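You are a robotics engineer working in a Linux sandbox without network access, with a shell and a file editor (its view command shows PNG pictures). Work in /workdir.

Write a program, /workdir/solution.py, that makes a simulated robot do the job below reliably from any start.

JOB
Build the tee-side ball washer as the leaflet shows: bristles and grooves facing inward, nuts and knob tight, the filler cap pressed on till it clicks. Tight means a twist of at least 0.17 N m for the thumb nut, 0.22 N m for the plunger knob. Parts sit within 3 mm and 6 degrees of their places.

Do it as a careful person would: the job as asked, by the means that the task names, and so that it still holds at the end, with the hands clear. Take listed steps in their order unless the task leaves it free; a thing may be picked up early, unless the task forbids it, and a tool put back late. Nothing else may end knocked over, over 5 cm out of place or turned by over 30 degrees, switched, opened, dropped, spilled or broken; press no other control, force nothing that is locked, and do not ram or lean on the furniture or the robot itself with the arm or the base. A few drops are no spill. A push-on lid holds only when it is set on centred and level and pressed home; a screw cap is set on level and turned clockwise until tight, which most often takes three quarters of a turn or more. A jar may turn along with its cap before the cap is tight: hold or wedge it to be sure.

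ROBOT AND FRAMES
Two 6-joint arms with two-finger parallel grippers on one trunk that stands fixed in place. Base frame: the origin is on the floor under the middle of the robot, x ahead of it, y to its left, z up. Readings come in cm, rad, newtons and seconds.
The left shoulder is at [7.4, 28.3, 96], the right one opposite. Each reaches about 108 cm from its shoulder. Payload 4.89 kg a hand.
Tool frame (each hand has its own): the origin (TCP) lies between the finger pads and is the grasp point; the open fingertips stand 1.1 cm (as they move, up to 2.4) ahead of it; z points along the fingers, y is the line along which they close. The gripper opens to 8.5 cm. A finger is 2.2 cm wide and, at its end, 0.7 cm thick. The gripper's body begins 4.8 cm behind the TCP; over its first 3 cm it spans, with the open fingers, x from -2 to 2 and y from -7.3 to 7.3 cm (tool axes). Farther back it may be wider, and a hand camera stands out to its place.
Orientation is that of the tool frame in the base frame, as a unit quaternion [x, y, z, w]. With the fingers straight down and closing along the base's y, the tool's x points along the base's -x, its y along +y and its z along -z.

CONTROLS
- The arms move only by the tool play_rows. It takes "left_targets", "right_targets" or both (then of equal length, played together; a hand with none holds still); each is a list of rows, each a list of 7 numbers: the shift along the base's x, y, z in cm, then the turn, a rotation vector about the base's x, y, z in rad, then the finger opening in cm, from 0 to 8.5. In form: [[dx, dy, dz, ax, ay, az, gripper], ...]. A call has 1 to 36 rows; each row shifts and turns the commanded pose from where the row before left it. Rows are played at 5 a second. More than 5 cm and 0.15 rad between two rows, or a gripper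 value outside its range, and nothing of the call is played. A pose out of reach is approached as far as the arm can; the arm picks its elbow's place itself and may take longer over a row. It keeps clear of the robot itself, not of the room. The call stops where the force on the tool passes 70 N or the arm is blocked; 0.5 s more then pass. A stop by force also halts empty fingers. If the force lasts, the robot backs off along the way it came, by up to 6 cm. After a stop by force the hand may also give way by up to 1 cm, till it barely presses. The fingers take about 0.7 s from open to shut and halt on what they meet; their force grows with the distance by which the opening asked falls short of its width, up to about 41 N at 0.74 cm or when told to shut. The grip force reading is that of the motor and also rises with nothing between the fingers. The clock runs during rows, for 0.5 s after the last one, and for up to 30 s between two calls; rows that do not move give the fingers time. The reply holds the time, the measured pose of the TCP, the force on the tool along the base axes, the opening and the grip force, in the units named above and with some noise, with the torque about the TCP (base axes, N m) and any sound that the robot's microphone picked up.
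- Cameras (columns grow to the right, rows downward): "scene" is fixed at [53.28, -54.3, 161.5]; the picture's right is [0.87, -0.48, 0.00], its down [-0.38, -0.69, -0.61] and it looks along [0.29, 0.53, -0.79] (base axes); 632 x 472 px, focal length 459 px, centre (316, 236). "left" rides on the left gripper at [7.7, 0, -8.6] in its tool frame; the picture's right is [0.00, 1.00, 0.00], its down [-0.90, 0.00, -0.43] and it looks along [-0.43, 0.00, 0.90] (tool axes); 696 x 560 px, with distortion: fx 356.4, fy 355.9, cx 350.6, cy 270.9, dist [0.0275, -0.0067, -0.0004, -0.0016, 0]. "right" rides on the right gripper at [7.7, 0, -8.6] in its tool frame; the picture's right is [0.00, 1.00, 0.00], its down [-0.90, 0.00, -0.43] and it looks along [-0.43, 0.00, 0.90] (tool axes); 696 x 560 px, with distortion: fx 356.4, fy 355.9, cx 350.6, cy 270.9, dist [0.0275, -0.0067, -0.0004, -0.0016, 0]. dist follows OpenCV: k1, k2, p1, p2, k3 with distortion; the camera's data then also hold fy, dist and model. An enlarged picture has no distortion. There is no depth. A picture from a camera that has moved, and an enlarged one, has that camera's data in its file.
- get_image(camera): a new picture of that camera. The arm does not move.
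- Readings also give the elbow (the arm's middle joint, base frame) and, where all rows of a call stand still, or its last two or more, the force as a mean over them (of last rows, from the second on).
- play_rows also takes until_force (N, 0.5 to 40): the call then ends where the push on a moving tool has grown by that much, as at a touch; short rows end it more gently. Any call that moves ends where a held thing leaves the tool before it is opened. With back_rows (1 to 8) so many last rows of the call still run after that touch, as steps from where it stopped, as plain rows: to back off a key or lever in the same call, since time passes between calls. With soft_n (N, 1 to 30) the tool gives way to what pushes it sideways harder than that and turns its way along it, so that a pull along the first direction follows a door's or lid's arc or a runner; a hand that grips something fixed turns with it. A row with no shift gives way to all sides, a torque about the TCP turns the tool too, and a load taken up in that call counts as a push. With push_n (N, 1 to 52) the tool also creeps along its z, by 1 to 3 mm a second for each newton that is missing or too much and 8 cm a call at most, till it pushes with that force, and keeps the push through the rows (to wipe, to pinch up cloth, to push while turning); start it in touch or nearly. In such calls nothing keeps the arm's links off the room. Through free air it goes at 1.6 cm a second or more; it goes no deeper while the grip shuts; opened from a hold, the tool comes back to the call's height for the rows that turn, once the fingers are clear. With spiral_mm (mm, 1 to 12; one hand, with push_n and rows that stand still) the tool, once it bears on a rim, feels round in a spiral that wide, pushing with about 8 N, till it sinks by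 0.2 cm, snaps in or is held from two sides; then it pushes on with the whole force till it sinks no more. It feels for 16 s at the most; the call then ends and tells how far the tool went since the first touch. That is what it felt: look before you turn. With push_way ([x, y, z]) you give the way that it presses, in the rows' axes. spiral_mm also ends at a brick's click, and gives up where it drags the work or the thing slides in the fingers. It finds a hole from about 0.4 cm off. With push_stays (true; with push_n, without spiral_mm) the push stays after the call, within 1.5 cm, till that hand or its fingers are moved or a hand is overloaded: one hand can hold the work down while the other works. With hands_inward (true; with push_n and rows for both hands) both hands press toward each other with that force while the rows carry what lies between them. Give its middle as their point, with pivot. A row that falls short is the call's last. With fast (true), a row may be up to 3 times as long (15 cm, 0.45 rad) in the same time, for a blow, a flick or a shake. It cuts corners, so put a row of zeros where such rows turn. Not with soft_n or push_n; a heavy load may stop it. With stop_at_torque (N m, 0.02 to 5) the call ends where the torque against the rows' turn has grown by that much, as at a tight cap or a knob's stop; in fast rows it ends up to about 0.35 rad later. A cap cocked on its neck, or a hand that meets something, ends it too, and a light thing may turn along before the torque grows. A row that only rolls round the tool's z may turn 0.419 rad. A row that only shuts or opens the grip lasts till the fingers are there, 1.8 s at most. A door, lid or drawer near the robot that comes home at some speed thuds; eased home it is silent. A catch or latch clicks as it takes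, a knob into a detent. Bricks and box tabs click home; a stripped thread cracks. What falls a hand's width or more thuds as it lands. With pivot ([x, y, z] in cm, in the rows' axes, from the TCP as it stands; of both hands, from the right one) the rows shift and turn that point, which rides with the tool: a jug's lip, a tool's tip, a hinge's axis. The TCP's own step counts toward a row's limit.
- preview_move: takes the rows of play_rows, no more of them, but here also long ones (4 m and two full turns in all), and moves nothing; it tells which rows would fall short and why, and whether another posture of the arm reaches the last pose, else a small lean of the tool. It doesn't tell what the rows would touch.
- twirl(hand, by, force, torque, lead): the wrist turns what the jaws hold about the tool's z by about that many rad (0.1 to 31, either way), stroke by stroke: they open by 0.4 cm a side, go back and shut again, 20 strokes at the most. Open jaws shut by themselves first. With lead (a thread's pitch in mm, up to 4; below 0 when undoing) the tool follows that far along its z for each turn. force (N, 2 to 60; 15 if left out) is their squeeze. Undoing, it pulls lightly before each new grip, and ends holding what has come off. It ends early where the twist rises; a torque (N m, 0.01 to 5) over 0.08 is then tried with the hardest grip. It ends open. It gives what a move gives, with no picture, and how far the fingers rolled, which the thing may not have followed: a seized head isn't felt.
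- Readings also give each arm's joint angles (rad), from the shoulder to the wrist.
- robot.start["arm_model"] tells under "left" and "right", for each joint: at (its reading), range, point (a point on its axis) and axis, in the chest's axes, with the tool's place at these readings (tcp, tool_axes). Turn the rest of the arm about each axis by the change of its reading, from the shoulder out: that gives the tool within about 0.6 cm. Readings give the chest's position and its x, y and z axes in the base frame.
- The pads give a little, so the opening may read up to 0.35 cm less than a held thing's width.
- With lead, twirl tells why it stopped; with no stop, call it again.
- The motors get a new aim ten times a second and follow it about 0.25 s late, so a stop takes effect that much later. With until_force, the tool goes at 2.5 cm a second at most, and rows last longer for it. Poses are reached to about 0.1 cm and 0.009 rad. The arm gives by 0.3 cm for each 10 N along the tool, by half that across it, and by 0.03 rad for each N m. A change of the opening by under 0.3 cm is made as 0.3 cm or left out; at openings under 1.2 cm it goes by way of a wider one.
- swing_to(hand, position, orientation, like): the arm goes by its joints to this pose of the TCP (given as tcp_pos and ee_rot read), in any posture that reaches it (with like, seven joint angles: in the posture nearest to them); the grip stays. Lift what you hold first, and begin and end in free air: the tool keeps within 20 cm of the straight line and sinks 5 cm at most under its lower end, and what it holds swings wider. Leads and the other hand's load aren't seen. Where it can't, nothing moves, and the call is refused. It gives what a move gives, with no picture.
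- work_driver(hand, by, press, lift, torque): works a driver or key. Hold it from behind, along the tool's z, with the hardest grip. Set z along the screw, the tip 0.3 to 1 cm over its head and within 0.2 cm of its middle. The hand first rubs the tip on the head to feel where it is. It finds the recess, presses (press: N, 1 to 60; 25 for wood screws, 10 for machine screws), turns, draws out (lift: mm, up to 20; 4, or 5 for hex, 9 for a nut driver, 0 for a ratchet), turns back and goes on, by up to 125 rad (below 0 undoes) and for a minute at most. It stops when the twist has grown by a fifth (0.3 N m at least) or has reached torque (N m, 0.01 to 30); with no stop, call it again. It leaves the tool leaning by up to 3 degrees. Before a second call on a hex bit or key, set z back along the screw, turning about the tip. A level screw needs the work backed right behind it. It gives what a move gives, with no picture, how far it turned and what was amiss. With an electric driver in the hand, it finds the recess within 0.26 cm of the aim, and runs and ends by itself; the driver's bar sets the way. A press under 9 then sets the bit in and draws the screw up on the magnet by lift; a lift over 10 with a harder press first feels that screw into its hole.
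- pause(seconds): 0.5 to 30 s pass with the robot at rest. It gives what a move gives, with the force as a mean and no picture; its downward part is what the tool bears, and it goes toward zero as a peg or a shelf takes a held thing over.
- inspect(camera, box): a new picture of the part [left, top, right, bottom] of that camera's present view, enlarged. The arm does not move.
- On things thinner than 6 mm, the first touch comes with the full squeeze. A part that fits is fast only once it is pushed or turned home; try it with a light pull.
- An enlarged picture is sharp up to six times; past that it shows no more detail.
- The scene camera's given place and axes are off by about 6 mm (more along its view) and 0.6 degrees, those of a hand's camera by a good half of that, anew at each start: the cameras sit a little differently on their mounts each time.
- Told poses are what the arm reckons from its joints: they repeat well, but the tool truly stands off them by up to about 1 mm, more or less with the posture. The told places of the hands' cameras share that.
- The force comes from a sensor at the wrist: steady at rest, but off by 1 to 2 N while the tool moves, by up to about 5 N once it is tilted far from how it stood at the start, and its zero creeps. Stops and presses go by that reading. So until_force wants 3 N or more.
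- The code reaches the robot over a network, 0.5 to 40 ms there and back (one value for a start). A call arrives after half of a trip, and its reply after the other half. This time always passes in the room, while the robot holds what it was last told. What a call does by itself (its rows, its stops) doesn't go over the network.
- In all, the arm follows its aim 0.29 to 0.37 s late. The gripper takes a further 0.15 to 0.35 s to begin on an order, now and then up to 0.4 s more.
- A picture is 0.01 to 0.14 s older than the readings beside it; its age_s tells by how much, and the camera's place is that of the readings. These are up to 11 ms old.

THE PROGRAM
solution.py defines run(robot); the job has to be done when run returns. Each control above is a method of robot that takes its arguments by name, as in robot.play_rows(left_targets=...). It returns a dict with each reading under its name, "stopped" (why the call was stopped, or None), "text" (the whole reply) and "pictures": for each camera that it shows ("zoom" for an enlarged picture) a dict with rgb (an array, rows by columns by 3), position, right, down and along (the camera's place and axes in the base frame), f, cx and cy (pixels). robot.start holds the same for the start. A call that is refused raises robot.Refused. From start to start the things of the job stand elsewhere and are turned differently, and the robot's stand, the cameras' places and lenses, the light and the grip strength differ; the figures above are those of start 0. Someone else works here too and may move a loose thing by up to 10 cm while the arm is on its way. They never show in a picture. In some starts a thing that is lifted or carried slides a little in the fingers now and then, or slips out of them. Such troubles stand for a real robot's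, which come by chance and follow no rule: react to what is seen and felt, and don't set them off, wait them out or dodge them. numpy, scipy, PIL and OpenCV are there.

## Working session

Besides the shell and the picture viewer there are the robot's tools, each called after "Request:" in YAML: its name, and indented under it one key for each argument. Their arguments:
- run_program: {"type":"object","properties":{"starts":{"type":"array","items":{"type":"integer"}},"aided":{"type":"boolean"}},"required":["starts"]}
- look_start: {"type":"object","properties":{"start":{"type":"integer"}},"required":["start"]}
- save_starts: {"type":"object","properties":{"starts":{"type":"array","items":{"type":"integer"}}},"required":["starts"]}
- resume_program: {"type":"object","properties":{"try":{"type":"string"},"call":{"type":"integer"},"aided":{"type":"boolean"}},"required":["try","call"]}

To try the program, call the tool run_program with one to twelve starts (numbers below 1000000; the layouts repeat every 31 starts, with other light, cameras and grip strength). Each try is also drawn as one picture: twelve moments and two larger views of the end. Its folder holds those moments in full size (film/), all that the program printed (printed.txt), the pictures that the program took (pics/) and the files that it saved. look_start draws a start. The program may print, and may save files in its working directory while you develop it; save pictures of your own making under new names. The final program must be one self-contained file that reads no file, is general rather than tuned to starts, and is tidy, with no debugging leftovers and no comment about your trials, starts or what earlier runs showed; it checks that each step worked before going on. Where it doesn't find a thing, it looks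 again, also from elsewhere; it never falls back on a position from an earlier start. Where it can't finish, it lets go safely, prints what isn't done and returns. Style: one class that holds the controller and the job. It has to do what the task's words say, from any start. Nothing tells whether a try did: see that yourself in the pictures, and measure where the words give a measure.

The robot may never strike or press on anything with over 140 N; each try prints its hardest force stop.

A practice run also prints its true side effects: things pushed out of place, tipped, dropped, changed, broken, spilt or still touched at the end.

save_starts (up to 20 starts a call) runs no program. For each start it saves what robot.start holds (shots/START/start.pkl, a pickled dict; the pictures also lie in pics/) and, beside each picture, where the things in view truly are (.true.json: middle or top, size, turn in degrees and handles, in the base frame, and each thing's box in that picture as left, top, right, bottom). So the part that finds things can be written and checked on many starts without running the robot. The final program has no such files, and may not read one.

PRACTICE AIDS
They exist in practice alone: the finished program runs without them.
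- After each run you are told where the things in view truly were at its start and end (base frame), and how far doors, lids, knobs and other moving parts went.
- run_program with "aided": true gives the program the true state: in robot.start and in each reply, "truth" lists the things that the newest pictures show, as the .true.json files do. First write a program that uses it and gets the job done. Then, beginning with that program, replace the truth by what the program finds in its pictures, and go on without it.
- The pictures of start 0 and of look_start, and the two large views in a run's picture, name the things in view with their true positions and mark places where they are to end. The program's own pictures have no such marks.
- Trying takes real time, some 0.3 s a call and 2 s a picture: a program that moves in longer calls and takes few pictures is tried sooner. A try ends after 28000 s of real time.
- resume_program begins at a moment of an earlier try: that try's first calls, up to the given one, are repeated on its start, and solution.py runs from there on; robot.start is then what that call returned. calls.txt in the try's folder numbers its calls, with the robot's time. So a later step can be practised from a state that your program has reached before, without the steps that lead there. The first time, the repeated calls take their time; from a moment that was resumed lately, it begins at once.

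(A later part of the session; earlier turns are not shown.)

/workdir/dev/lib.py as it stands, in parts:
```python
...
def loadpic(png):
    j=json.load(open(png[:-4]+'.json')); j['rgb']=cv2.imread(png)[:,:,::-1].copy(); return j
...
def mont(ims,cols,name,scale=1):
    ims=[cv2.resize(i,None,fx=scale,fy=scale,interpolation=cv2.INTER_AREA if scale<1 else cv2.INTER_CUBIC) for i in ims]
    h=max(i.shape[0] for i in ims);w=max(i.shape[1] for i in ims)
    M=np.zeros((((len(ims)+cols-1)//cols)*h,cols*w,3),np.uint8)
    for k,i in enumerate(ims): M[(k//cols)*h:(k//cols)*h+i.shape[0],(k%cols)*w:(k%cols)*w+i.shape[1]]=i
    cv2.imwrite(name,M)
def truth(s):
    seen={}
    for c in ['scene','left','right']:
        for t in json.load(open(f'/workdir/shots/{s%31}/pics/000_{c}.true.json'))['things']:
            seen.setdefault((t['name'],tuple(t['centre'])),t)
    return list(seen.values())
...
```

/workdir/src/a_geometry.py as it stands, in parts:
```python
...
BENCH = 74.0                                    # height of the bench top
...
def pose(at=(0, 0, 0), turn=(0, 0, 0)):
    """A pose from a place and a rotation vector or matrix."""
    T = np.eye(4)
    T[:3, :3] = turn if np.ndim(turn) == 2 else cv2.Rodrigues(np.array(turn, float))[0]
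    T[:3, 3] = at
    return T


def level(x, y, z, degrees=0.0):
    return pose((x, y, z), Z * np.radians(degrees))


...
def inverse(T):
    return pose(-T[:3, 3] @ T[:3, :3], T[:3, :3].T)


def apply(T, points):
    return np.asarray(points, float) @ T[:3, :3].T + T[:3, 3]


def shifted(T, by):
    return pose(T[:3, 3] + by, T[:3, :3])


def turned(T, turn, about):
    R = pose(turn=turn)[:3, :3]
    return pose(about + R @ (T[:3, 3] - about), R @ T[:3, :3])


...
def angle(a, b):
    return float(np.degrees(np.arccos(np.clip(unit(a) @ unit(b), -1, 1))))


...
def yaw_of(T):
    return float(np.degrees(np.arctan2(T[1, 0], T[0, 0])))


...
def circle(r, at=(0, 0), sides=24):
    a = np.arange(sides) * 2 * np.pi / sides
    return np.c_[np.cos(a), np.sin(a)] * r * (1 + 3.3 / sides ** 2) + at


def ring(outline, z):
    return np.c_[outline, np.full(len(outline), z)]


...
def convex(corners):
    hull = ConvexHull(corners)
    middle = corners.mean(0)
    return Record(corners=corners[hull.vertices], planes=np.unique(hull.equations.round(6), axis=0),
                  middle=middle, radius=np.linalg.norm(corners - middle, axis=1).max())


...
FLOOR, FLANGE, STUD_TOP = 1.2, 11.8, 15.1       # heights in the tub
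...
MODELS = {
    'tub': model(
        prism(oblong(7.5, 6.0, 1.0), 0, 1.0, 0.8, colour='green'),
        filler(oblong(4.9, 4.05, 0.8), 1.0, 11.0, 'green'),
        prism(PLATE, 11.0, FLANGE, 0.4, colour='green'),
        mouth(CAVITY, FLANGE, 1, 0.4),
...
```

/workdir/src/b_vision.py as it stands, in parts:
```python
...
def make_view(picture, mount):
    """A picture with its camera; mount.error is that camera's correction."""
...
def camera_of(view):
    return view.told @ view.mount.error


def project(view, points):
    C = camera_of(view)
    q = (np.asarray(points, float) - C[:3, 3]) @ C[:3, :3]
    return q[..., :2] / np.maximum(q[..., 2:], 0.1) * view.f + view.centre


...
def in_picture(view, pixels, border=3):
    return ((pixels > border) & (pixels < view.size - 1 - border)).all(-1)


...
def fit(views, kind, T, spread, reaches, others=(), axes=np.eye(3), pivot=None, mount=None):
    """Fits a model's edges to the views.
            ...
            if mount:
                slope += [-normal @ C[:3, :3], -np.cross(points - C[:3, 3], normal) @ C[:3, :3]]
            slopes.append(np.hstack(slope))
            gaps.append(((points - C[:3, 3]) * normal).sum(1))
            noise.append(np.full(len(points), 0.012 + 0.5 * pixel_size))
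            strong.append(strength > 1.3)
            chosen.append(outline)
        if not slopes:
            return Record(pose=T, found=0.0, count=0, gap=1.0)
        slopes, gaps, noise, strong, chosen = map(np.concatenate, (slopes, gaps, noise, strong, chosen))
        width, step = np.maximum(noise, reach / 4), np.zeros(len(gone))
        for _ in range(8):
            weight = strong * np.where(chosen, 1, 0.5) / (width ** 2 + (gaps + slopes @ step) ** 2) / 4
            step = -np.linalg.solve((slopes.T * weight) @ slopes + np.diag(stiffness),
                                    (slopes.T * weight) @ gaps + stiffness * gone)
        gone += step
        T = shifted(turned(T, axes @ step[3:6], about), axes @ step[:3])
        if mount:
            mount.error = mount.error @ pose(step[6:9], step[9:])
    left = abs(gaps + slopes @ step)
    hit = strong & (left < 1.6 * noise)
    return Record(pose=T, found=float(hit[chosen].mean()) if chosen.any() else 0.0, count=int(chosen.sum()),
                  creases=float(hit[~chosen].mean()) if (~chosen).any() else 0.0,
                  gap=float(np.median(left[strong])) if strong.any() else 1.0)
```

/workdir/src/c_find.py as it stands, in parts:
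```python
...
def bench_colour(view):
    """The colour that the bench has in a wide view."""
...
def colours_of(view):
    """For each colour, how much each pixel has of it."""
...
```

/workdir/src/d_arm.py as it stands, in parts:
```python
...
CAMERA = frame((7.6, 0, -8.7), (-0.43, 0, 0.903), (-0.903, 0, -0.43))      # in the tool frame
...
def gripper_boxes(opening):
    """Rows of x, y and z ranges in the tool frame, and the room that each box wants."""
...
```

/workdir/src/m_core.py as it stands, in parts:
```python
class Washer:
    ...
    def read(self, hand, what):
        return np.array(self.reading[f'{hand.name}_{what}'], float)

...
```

View /workdir/dev/a.png

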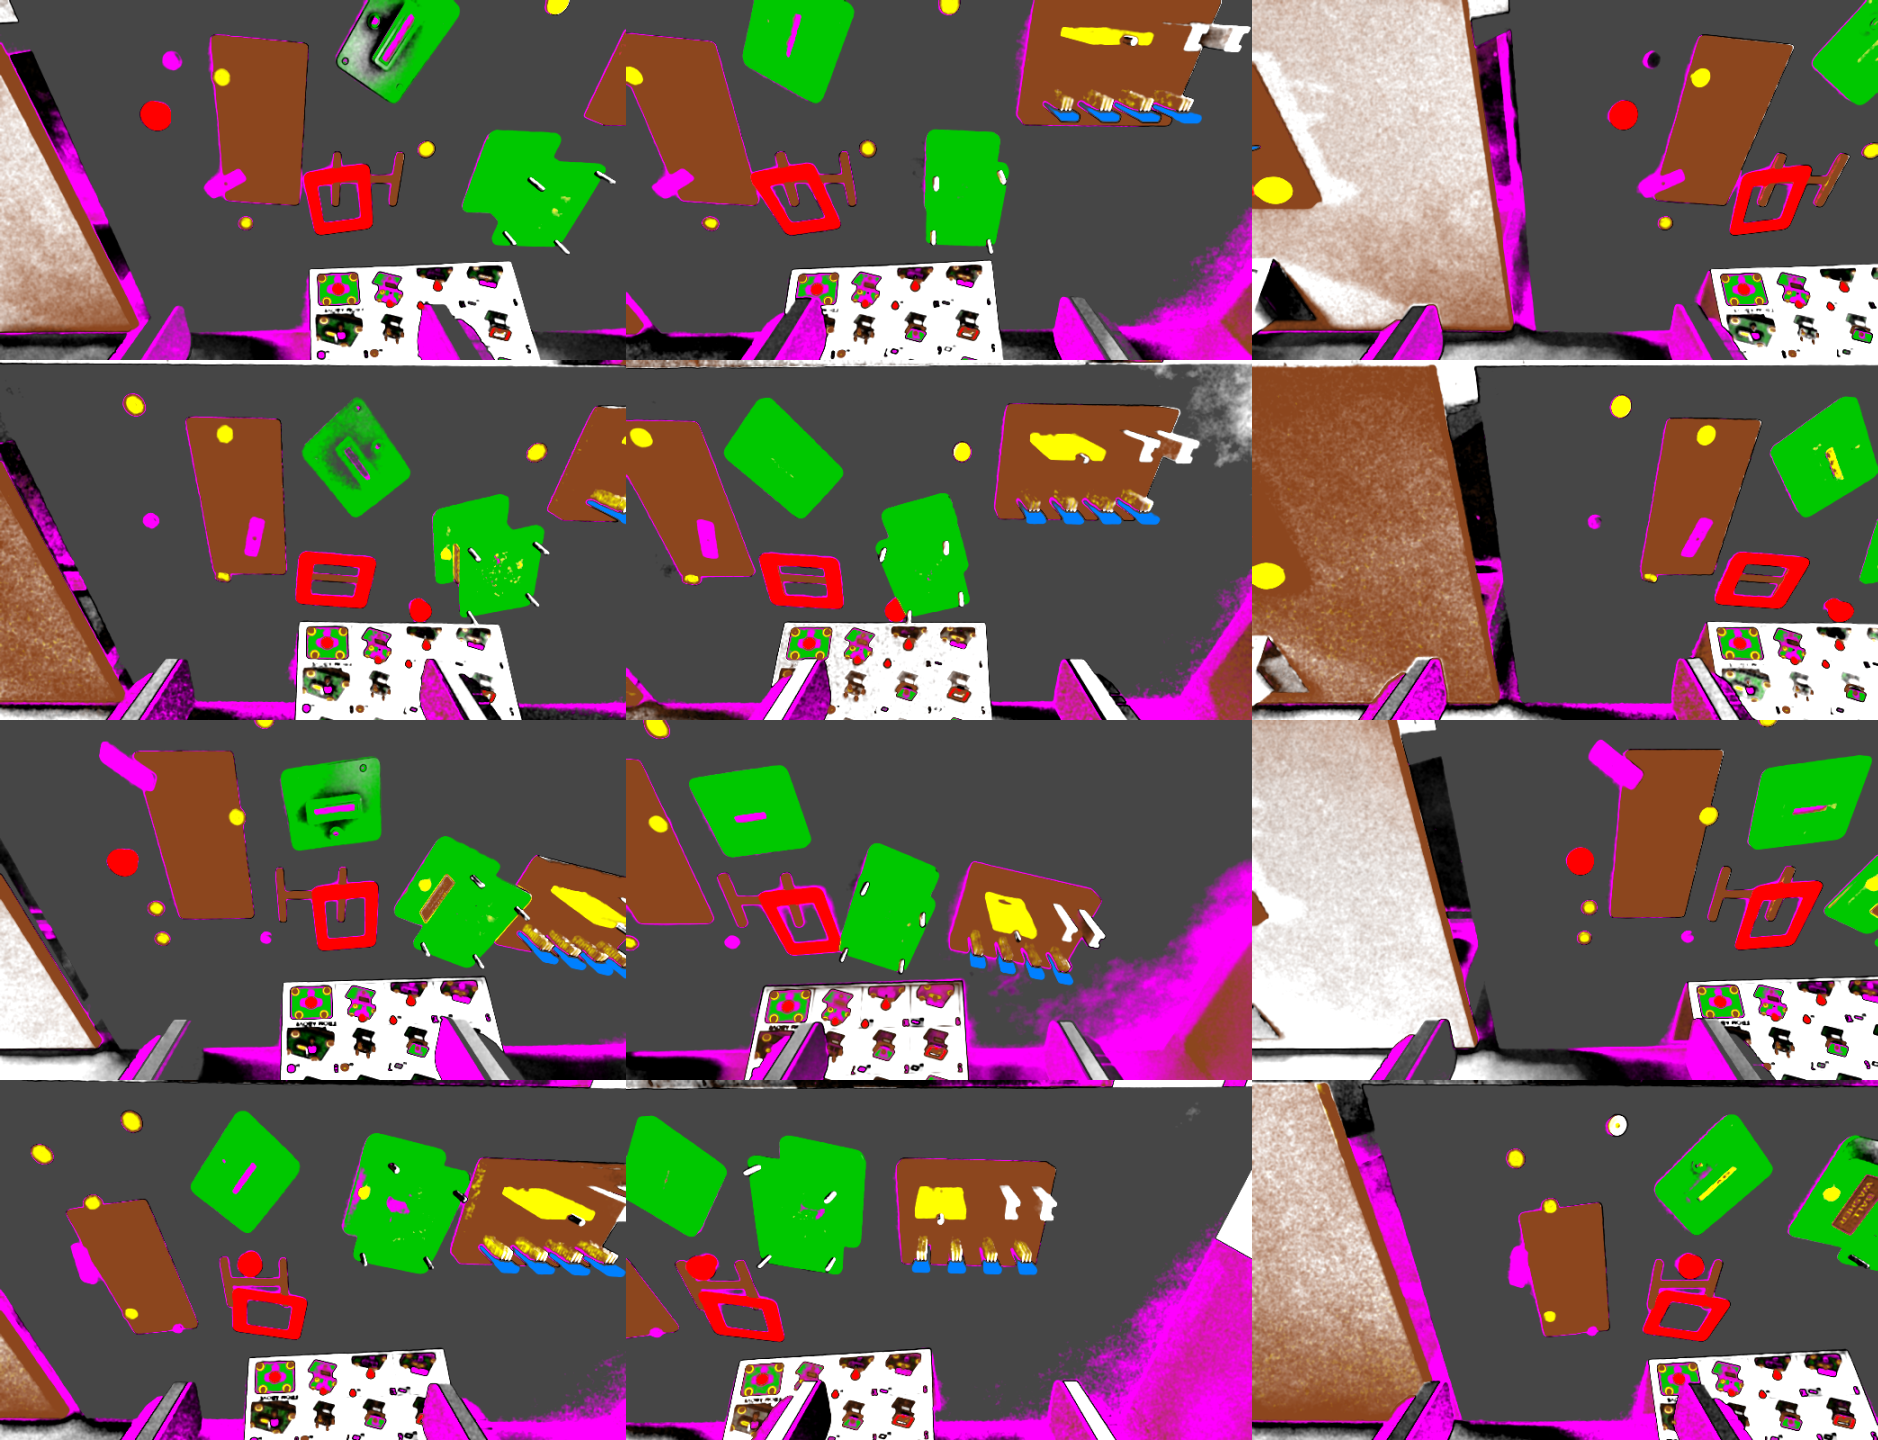

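```bash
cd /workdir/src && cat >> c_find.py <<'EOF'


def paint(canvas, to_pixels, solids, T):
    for solid in solids:
        outline = cv2.convexHull((to_pixels(apply(T, solid.corners)) * 16).astype(np.int32))
        cv2.fillConvexPoly(canvas, outline, 1, cv2.LINE_8, 4)
    return canvas


def blocked(view, others=()):
    """The pixels that the fingers or the other things take up."""
    canvas = np.zeros(view.size[::-1], np.uint8)
    for solids, T, _ in view.hidden + [(MODELS[o.kind].solids, o.pose, 0) for o in others]:
        if (apply(inverse(camera_of(view)) @ T, solids[0].corners)[:, 2] > 0.5).all():
            paint(canvas, lambda points: project(view, points).clip(-2000, 2000), solids, T)
    return cv2.dilate(canvas, np.ones((3, 3))) > 0


def contrast_template(mask, rim):
    """Weights that give the mean inside a mask less the mean in a band around it."""
    band = cv2.dilate(mask, cv2.getStructuringElement(cv2.MORPH_ELLIPSE, (2 * rim + 1,) * 2)) - mask
    return (mask / max(mask.sum(), 1) - band / max(band.sum(), 1)).astype(np.float32)


CELL, CORNER, CELLS = 0.2, np.array([48.0, -80.0]), (380, 800)      # the plan: rows along x, columns along y


def cell_place(cells):
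    return CORNER + CELL * np.asarray(cells, float)


def place_cell(points):
    return ((np.asarray(points)[..., :2] - CORNER) / CELL).round().astype(int).clip(0, np.array(CELLS) - 1)


def plan_map(views, colours, z, others=()):
    """The bench from above: how much of these colours the views see at height z."""
    corners = np.float32([(100, 300), (100, 500), (200, 500), (200, 300)])
    total, count = np.zeros(CELLS, np.float32), np.zeros(CELLS, np.float32)
    for view in views:
        C = camera_of(view)
        lens = np.array([[view.f[0], 0, view.centre[0]], [0, view.f[1], view.centre[1]], [0, 0, 1]])
        H = lens @ C[:3, :3].T @ np.array([CELL * Y, CELL * X, (*CORNER, z) - C[:3, 3]]).T
        free = (~blocked(view, others)).astype(np.float32)
        layers = np.dstack([sum(colours_of(view)[name] for name in colours).clip(0, 1) * free, free])
        layers = cv2.warpPerspective(layers.astype(np.float32), H, CELLS[::-1],
                                     flags=cv2.INTER_LINEAR | cv2.WARP_INVERSE_MAP)
        total += layers[..., 0]
        count += layers[..., 1]
    return total / np.maximum(count, 0.5)


def largest_region(mask):
    """The convex hull of the largest patch of a mask, as a mask."""
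    contours = cv2.findContours(mask.astype(np.uint8), cv2.RETR_EXTERNAL, cv2.CHAIN_APPROX_SIMPLE)[0]
    region = np.zeros(mask.shape, np.uint8)
    if contours:
        cv2.fillConvexPoly(region, cv2.convexHull(max(contours, key=cv2.contourArea)), 1)
    return region > 0


def morph(mask, operation, size):
    shape = cv2.getStructuringElement(cv2.MORPH_ELLIPSE, (int(size / CELL) | 1,) * 2)
    return cv2.morphologyEx(mask.astype(np.uint8), operation, shape) > 0


def surroundings(views, others):
    """The usable bench top, and points on what stays put: the leaflet and the low wooden stands."""
    bench = largest_region(morph(plan_map(views, ['bench'], BENCH) > 0.45, cv2.MORPH_OPEN, 2.0))
    inner = morph(bench, cv2.MORPH_ERODE, 1.0)
    white = (plan_map(views, ['white'], BENCH) > 0.35) & inner
    white[:place_cell((90, 0))[0]] = False
    leaflet = largest_region(morph(morph(white, cv2.MORPH_CLOSE, 2.0), cv2.MORPH_OPEN, 3.0))
    columns = np.flatnonzero(leaflet.any(0))[::4]
    foot = ring(cell_place(np.c_[leaflet.argmax(0)[columns], columns]), BENCH)
    bench &= ~np.maximum.accumulate(leaflet, 0)
    wood = morph((plan_map(views, ['wood'], BENCH + 1, others) > 0.55) & inner & bench, cv2.MORPH_OPEN, 0.6)
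    board = morph(morph(wood, cv2.MORPH_CLOSE, 1.0), cv2.MORPH_OPEN, 4.0)
    board = largest_region(board)
    cloud = [foot + (0.3 * h, 0, h) for h in np.arange(0, 32.0, 0.8)]
    for mask, height in ((board, 1.0), (wood & ~morph(board, cv2.MORPH_DILATE, 1.0), 1.2)):
        cells = np.argwhere(mask)
        rim = ~morph(mask, cv2.MORPH_ERODE, 0.6)[mask]
        cloud.append(ring(cell_place(cells[rim | (cells % 2 == 0).all(1)]), BENCH + height))
        cloud.append(ring(cell_place(cells[rim]), BENCH + height / 2))
    return Record(top=bench, cloud=np.concatenate(cloud))


def coloured(kind):
    return [solid for solid in MODELS[kind].solids if solid.colour]


def resting(kind, rotation, at):
    """The pose of a thing that lies on the bench, turned so, with its middle over a place."""
    shape = MODELS[kind]
    T = pose(turn=rotation[:3, :3])
    return shifted(T, np.r_[at[:2] - apply(T, shape.middle)[:2], BENCH - apply(T, shape.corners)[:, 2].min()])


def sightings(views, kind, area, others=()):
    """Likely poses of a kind of thing in the wide views, each with a score, the best first."""
    part, shape = PARTS[kind], MODELS[kind]
    colours = {'block': ('wood', 'yellow', 'blue', 'white')}.get(kind, [coloured(kind)[0].colour])
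    plan = plan_map(views, colours, BENCH + part.seen_at, others)
    size = int((shape.radius + 1.5) / CELL)
    best, poses, which = np.full(CELLS, -1, np.float32), [], np.zeros(CELLS, int)
    for degrees in ([0] if part.round else range(0, 180, 6)):
        poses.append(resting(kind, level(0, 0, 0, degrees) @ part.rests[0], np.zeros(2)))
        mask = paint(np.zeros((2 * size + 1,) * 2, np.uint8), lambda p: p[:, 1::-1] / CELL + size,
                     coloured(kind)[-1:] if kind == 'tub' else coloured(kind), poses[-1])
        score = cv2.filter2D(plan, -1, contrast_template(mask, 4))
        which[score > best], best = len(poses) - 1, np.maximum(best, score)
    best[~area] = -1
    found = []
    while len(found) < 8 and best.max() > 0.2:
        cell = np.unravel_index(best.argmax(), CELLS)
        found.append((float(best[cell]), shifted(poses[which[cell]], (*cell_place(cell), 0))))
        cv2.circle(best, (int(cell[1]), int(cell[0])), int(1.6 * np.median(shape.half) / CELL), -1, -1)
    return found


def silhouette_search(views, kind, near, slack, rotations, heights, others):
    """For each rotation, the pose near a place at which the thing's outline best fits its colour."""
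    shape, solids = MODELS[kind], coloured(kind)
    cell = max(shape.radius / 28, 0.07)
    rim = max(2, int(0.45 / cell))
    size = int(1.25 * shape.radius / cell) + rim + 1
    span = np.arange(-slack, slack + 1e-6, max(cell, slack / 14))
    grid = np.stack(np.meshgrid(near[0] + span, near[1] + span, heights), -1).reshape(-1, 3)
    middle, crops = grid.mean(0), []
    for view in views:
        centre = project(view, middle)
        scale = cell * view.f[0] / (apply(inverse(camera_of(view)), middle)[2])
        if scale <= 0 or not in_picture(view, centre, -10):
            continue
        shifts = ((project(view, grid) - centre) / scale).round().astype(int)
        reach = abs(shifts).max()
        amount = np.where(blocked(view, others), 0.4, colours_of(view)[solids[0].colour]).astype(np.float32)
        warp = np.c_[np.eye(2) * scale, centre - (size + reach) * scale]
        crop = cv2.warpAffine(cv2.GaussianBlur(amount, (0, 0), 0.4 * scale), warp, (2 * (size + reach) + 1,) * 2,
                              flags=cv2.INTER_LINEAR | cv2.WARP_INVERSE_MAP, borderValue=0.4)
        crops.append((view, centre, scale, crop, shifts + reach))
    found = []
    for R in rotations if crops else ():
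        T, score = shifted(R, middle - apply(R, shape.middle)), 0
        for view, centre, scale, crop, shifts in crops:
            mask = paint(np.zeros((2 * size + 1,) * 2, np.uint8),
                         lambda p: (project(view, p) - centre) / scale + size, solids, T)
            match = cv2.matchTemplate(crop, contrast_template(mask, rim), cv2.TM_CCORR)
            score = score + match[shifts[:, 1], shifts[:, 0]] / len(crops)
        bottom = grid[:, 2] - middle[2] + apply(T, shape.corners)[:, 2].min()
        score = score - 0.5 * (BENCH - 0.15 - bottom).clip(0)
        found.append((float(score.max()), shifted(T, grid[score.argmax()] - middle)))
    return sorted(found, key=lambda item: -item[0])


def recognise(views, kind, guess, slack, others, tall=False):
    """The pose of a loose thing near a guess, from two or more views; None if it isn't there."""
    part, shape = PARTS[kind], MODELS[kind]
    near = apply(guess, shape.middle)
    turns = [level(0, 0, 0, degrees) for degrees in range(0, 360, 15 if part.round else 5)]
    flat = [turn @ rest for rest in part.rests for turn in turns]
    leaning = [turn @ lean @ rest for rest in part.rests for lean in part.leans for turn in turns]
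    best = None
    for rotations in (flat, leaning):
        rotations = distinct(kind, rotations)
        lift = [apply(resting(kind, R, near), shape.middle)[2] for R in rotations] or [near[2]]
        heights = np.arange(min(lift), max(lift) + (14.0 if tall else 1.3), 0.5 if tall else 0.25)
        chosen = []
        for overlap, T in silhouette_search(views, kind, near, slack, rotations, heights, others):
            if len(chosen) < 3 and overlap > 0.25 and all(apart(kind, T, other) > 12 for _, other in chosen):
                chosen.append((overlap, T))
        for overlap, T in chosen:
            for twin in part.twins:
                start = turned(T, T[:3, :3] @ twin, apply(T, shape.middle))
                result = fit(views, kind, start, [0.5] * 3 + [0.15] * 3, (0.35, 0.25, 0.15, 0.1, 0.07, 0.05, 0.04),
                             others)
                sunk = max(0.0, BENCH - 0.08 - apply(result.pose, shape.corners)[:, 2].min())
                result.merit = result.evidence - sunk + 0.3 * overlap
                result.overlap = overlap
                if result.count > 15 and (best is None or result.merit > best.merit):
                    best = result
        if best and best.found > 0.85 and best.overlap > 0.6:
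            break
    return best if best and best.found > 0.55 else None


def apart(kind, A, B):
    """The angle between two attitudes of a thing, not counting turns that leave its outline alike."""
    part = PARTS[kind]
    twins = [B[:3, :3] @ pose(turn=twin)[:3, :3] for twin in (*part.twins, *part.alike)]
    if part.round:
        return min(angle(A[:3, 2], R[:, 2]) for R in twins)
    return min(np.degrees(np.arccos(np.clip(((A[:3, :3] * R).sum() - 1) / 2, -1, 1))) for R in twins)


def distinct(kind, rotations):
    """The rotations without those that give the same outline as an earlier one."""
    part, seen, kept = PARTS[kind], set(), []
    for R in rotations:
        forms = [R @ pose(turn=twin) for twin in (*part.twins, *part.alike)]
        keys = [tuple((form[:3, 2:3] if part.round else form[:3, :3]).round(2).ravel() + 0.0) for form in forms]
        if keys[0] not in seen:
            kept.append(R)
        seen.update(keys)
    return kept
EOF
python - <<'EOF'
import re
p='/workdir/src/c_find.py'; s=open(p).read()
s=s.replace("    corners = np.float32([(100, 300), (100, 500), (200, 500), (200, 300)])\n","")
open(p,'w').write(s)
p='/workdir/src/b_vision.py'; s=open(p).read()
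s=s.replace("return Record(pose=T, found=0.0, count=0, gap=1.0)","return Record(pose=T, found=0.0, count=0, gap=1.0, evidence=0.0, creases=0.0)")
s=s.replace("""                  creases=float""","""                  evidence=float((np.where(chosen, 1, 0.5) * (hit - 0.5)).sum() / len(views) / 60),
                  creases=float""")
open(p,'w').write(s)
EOF
cat >> a_geometry.py <<'EOF'


def tipped(*degrees, axes=(X,)):
    return [pose(turn=axis * np.radians(d)) for d in degrees for axis in axes]


def part(name, seen_at, rests=(0,), leans=(), twins=(), alike=(), round=False, **more):
    """What the job knows of a kind of thing.

    rests: tips about x at which it can lie; leans: further tips when it leans on something;
    twins: half turns that leave its outline alike but not its details; alike: half turns that change nothing.
    """
    return Record(name=name, seen_at=seen_at, rests=tipped(*rests) if np.isscalar(rests[0]) else rests, leans=leans,
                  round=round, twins=[0 * Z, *(np.pi * axis for axis in twins)],
                  alike=[np.pi * axis for axis in alike], **more)


def lying(*rolls):
    return [pose(turn=X * np.pi / 2) @ level(0, 0, 0, roll) for roll in rolls]


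PARTS = {
    'tub': part('tub', FLANGE, twins=[Z]),
    'block': part('brush block', 4.0, alike=[Z]),
    'strip': part('brush strip', 0.8, lying(180, 0, 76, -76), tipped(-30, -15, 15, 30)),
    'rail': part('guide rail', 1.2, lying(0, 90), tipped(-30, -15, 15, 30), twins=[Z], alike=[X]),
    'paddle': part('paddle', 0.8, lying(0), tipped(-30, -15, 15, 30), twins=[Y], alike=[Z]),
    'gasket': part('gasket', 0.8, leans=tipped(-8, 8, axes=(X, Y)), twins=[Z], alike=[Y]),
    'cover': part('cover', 1.6, leans=tipped(-10, 10, axes=(X, Y)), twins=[Z]),
    'nut': part('thumb nut', 1.2, (0, 90), tipped(15, 30), twins=[X], round=True),
    'cap': part('filler cap', 1.3, (0, 90), tipped(15, 30), twins=[X], round=True),
    'bumper': part('bumper', 1.1, (0, 90), tipped(-36, -18, 18, 36) + tipped(-14, 14, axes=(Y,)), alike=[X, Y, Z]),
    'knob': part('knob', 2.8, (0, 74, 180), tipped(-25, 25), round=True),
}
EOF
cd /workdir; cat >> dev/lib.py <<'EOF'
KIND={'washer tub':'tub','lid gasket':'gasket','washer cover':'cover','splash bumper':'bumper','thumb nut':'nut','plunger knob':'knob','ball paddle':'paddle','guide rail':'rail','brush strip':'strip','filler cap':'cap'}
def survey_set(run):
    M=[Record(error=np.eye(4)),Record(error=np.eye(4))]
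    V=[make_view(loadpic(f),M[i%2]) for i,f in enumerate(sorted(glob.glob(f'{run}/pics/*zoom.png'))[:4])]
    for v in V: v.hidden=[([convex(c) for c in gripper_boxes(8.5).corners[5:]],v.told@inverse(CAMERA),0.06)]
    for k in (0,1): M[k].bench=np.mean([bench_colour(v) for v in V[k::2]],0)
    return V
EOF
cat > dev/u4.py <<'EOF'
exec(open('/workdir/dev/lib.py').read())
ims=[]
for s in (0,2,5,6):
    V=survey_set(f'runs/010_start{s}'); t=time.time()
    S=surroundings(V,[]); others=[]
    print('start',s,'bench',cell_place(np.argwhere(S.top).min(0)),cell_place(np.argwhere(S.top).max(0)))
    for k in ('tub','block','cover','gasket','knob','bumper','cap','nut'):
        F=sightings(V,k,S.top,others)
        print(' ',k,[(round(a,2),*apply(T,MODELS[k].middle)[:2].round(1).tolist(),round(yaw_of(T))) for a,T in F[:6]],'|',[(*x['centre'][:2],x['yaw']) for x in truth(s) if KIND[x['name']]==k][:1])
        if k in('tub','block','cover','gasket','bumper'): others.append(Record(kind=k,pose=F[0][1]))
    S=surroundings(V,others[:2]); print(time.time()-t)
    im=np.dstack([plan_map(V,['bench'],74)*120]*3).astype(np.uint8); im[S.top,1]+=60
    c=place_cell(S.cloud); im[c[:,0],c[:,1]]=np.where(S.cloud[:,2:]>75.1,(0,0,255),(0,255,255)); ims.append(im[::-1,::-1])
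mont(ims,2,'dev/a.png')
EOF
python dev/u4.py
```

```text
start 0 bench [ 62.4 -58.4] [123.8  79.8]
  tub [(0.61, 87.0, 19.6, 174), (0.38, 67.0, -0.6, 150)] | [(86.9, 20.0, 177.0)]
  block [(0.77, 70.0, 39.2, 90), (0.53, 77.2, -22.6, 174), (0.28, 70.0, 27.0, 90), (0.27, 70.2, 51.2, 90), (0.24, 89.2, -22.4, 174), (0.21, 70.0, -58.2, 90)] | []
  cover [(0.58, 66.8, -3.0, 150)] | [(66.5, -2.6, -31.0)]
  gasket [(0.65, 92.0, -9.2, 6), (0.21, 102.8, -7.4, 12)] | [(91.7, -8.9, 9.0)]
  knob [(0.85, 76.2, -37.4, 0), (0.41, 87.4, -14.0, 0), (0.25, 86.8, -5.6, 0), (0.2, 111.6, -9.2, 0)] | [(76.1, -37.0, -62.0)]
  bumper [(0.66, 88.0, -29.4, 114), (0.51, 118.2, -54.6, 0), (0.5, 115.8, -54.6, 0), (0.5, 120.6, -54.6, 0), (0.47, 123.4, -54.4, 0), (0.45, 90.2, -54.8, 0)] | [(87.6, -28.9, -62.0)]
  cap [(0.51, 69.2, -33.8, 0), (0.36, 123.2, -54.0, 0), (0.34, 120.2, -54.2, 0), (0.31, 117.2, -54.2, 0), (0.3, 86.6, -54.2, 0), (0.29, 115.2, -54.2, 0)] | []
  nut [(0.73, 82.0, 4.2, 0), (0.66, 63.2, 17.4, 0), (0.64, 96.2, -27.0, 0), (0.62, 71.4, -27.0, 0)] | [(82.0, 4.8, -100.0)]
2.1426663398742676
start 2 bench [ 63.2 -62.6] [123.8  77.8]
  tub [(0.6, 88.2, 13.6, 18), (0.39, 73.6, -4.2, 132), (0.2, 72.4, -16.2, 36)] | [(88.1, 13.6, 15.0)]
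  block [(0.59, 75.0, 36.2, 90), (0.5, 79.8, -25.4, 0), (0.48, 72.8, 77.8, 174), (0.24, 74.8, 24.2, 90), (0.23, 70.0, -62.6, 90), (0.22, 122.2, 76.6, 0)] | []
  cover [(0.7, 74.8, -7.4, 42)] | [(74.8, -7.3, -139.0)]
  gasket [(0.62, 96.2, -9.8, 84), (0.23, 106.4, -11.8, 174)] | [(95.7, -9.8, -95.0)]
  knob [(0.58, 101.8, 7.2, 0), (0.32, 95.2, -15.4, 0), (0.3, 92.6, -4.2, 0), (0.29, 92.2, -15.2, 0), (0.28, 110.2, -11.4, 0), (0.27, 96.2, -4.2, 0)] | [(101.7, 7.1, 12.0)]
  bumper [(0.69, 87.2, -24.0, 162), (0.39, 85.0, -23.4, 168), (0.38, 89.4, -24.6, 162), (0.38, 94.6, -58.6, 0), (0.33, 89.2, -58.6, 0), (0.3, 92.2, -58.6, 0)] | [(86.8, -23.9, 164.0)]
  cap [(0.68, 84.2, -41.0, 0), (0.44, 91.8, -58.4, 0), (0.4, 95.0, -58.6, 0), (0.37, 84.6, 77.8, 0), (0.26, 87.4, 77.8, 0), (0.26, 115.0, 76.8, 0)] | []
  nut [(0.8, 67.8, -38.4, 0), (0.79, 73.4, 19.2, 0), (0.67, 71.2, -26.4, 0), (0.49, 95.0, -30.4, 0), (0.27, 73.6, 22.6, 0)] | [(73.4, 19.2, 52.0)]
1.9919767379760742
start 5 bench [ 62.6 -67.6] [123.8  72.2]
  tub [(0.61, 87.2, 8.0, 156), (0.35, 71.0, -10.6, 90)] | [(86.6, 8.2, -23.0)]
  block [(0.58, 79.4, -31.0, 0), (0.56, 89.4, 30.6, 78), (0.25, 67.4, -30.4, 174), (0.23, 112.2, -67.0, 0), (0.23, 108.8, 16.6, 36), (0.22, 70.2, 72.2, 90)] | []
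  cover [(0.66, 72.8, -11.2, 96), (0.2, 112.0, -15.4, 90)] | [(73.3, -11.2, 97.0)]
  gasket [(0.54, 91.8, -8.2, 6)] | [(91.9, -8.5, 5.0)]
  knob [(0.79, 80.4, -43.6, 0), (0.31, 86.0, -4.8, 0), (0.3, 87.8, -13.4, 0), (0.2, 110.6, -14.2, 0)] | [(80.8, -43.9, 35.0)]
  bumper [(0.6, 67.6, -39.2, 60), (0.53, 66.4, -41.2, 60), (0.37, 95.0, -63.8, 174), (0.34, 92.8, -63.6, 174), (0.26, 78.8, 70.6, 48), (0.24, 93.6, -65.8, 108)] | [(68.2, -39.2, 57.0)]
  cap [(0.55, 95.2, -23.0, 0), (0.41, 92.4, -63.0, 0), (0.31, 94.2, -63.2, 0), (0.24, 77.4, 70.2, 0), (0.23, 108.4, -14.2, 0), (0.22, 74.4, 70.6, 0)] | []
  nut [(0.66, 89.0, -41.6, 0), (0.52, 95.2, -42.2, 0), (0.4, 63.4, -20.2, 0), (0.26, 93.0, 16.2, 0)] | [(62.8, -20.3, 17.0)]
1.9241607189178467
start 6 bench [ 63.  -73.4] [123.8  62.8]
  tub [(0.57, 77.2, -2.0, 168), (0.38, 73.8, -27.0, 48), (0.26, 72.2, -15.0, 150)] | [(76.7, -2.2, -11.0)]
  block [(0.59, 88.6, -44.4, 6), (0.54, 79.0, 20.8, 90), (0.28, 123.8, -21.8, 90), (0.24, 100.6, -43.0, 6), (0.22, 76.8, -46.6, 12), (0.21, 73.8, 62.8, 0)] | []
  cover [(0.76, 74.6, -24.2, 138)] | [(74.3, -24.3, -41.0)]
  gasket [(0.66, 100.0, -22.8, 78)] | [(99.6, -22.7, -99.0)]
  knob [(0.68, 88.2, -24.8, 0), (0.39, 115.4, -22.6, 0), (0.27, 97.2, -17.2, 0), (0.25, 94.8, -27.0, 0)] | [(87.8, -24.9, 57.0)]
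  bumper [(0.73, 89.0, -54.2, 0), (0.51, 123.8, -73.0, 0), (0.5, 118.6, -73.0, 0), (0.5, 121.4, -73.0, 0), (0.48, 86.8, -54.0, 174), (0.47, 116.2, -73.0, 0)] | [(89.0, -54.3, -11.0)]
  cap [(0.6, 103.0, -41.0, 0), (0.42, 116.8, -72.8, 0), (0.41, 120.8, -72.8, 0), (0.4, 123.8, -73.0, 0), (0.4, 114.8, -72.8, 0), (0.4, 118.8, -72.8, 0)] | []
  nut [(0.68, 71.6, -53.0, 0), (0.42, 67.4, -38.8, 0), (0.4, 76.6, 16.2, 0), (0.24, 77.0, 18.0, 0), (0.23, 79.4, 6.0, 0), (0.21, 86.2, 18.2, 0)] | [(99.0, -49.1, -94.0)]
1.938023328781128
```

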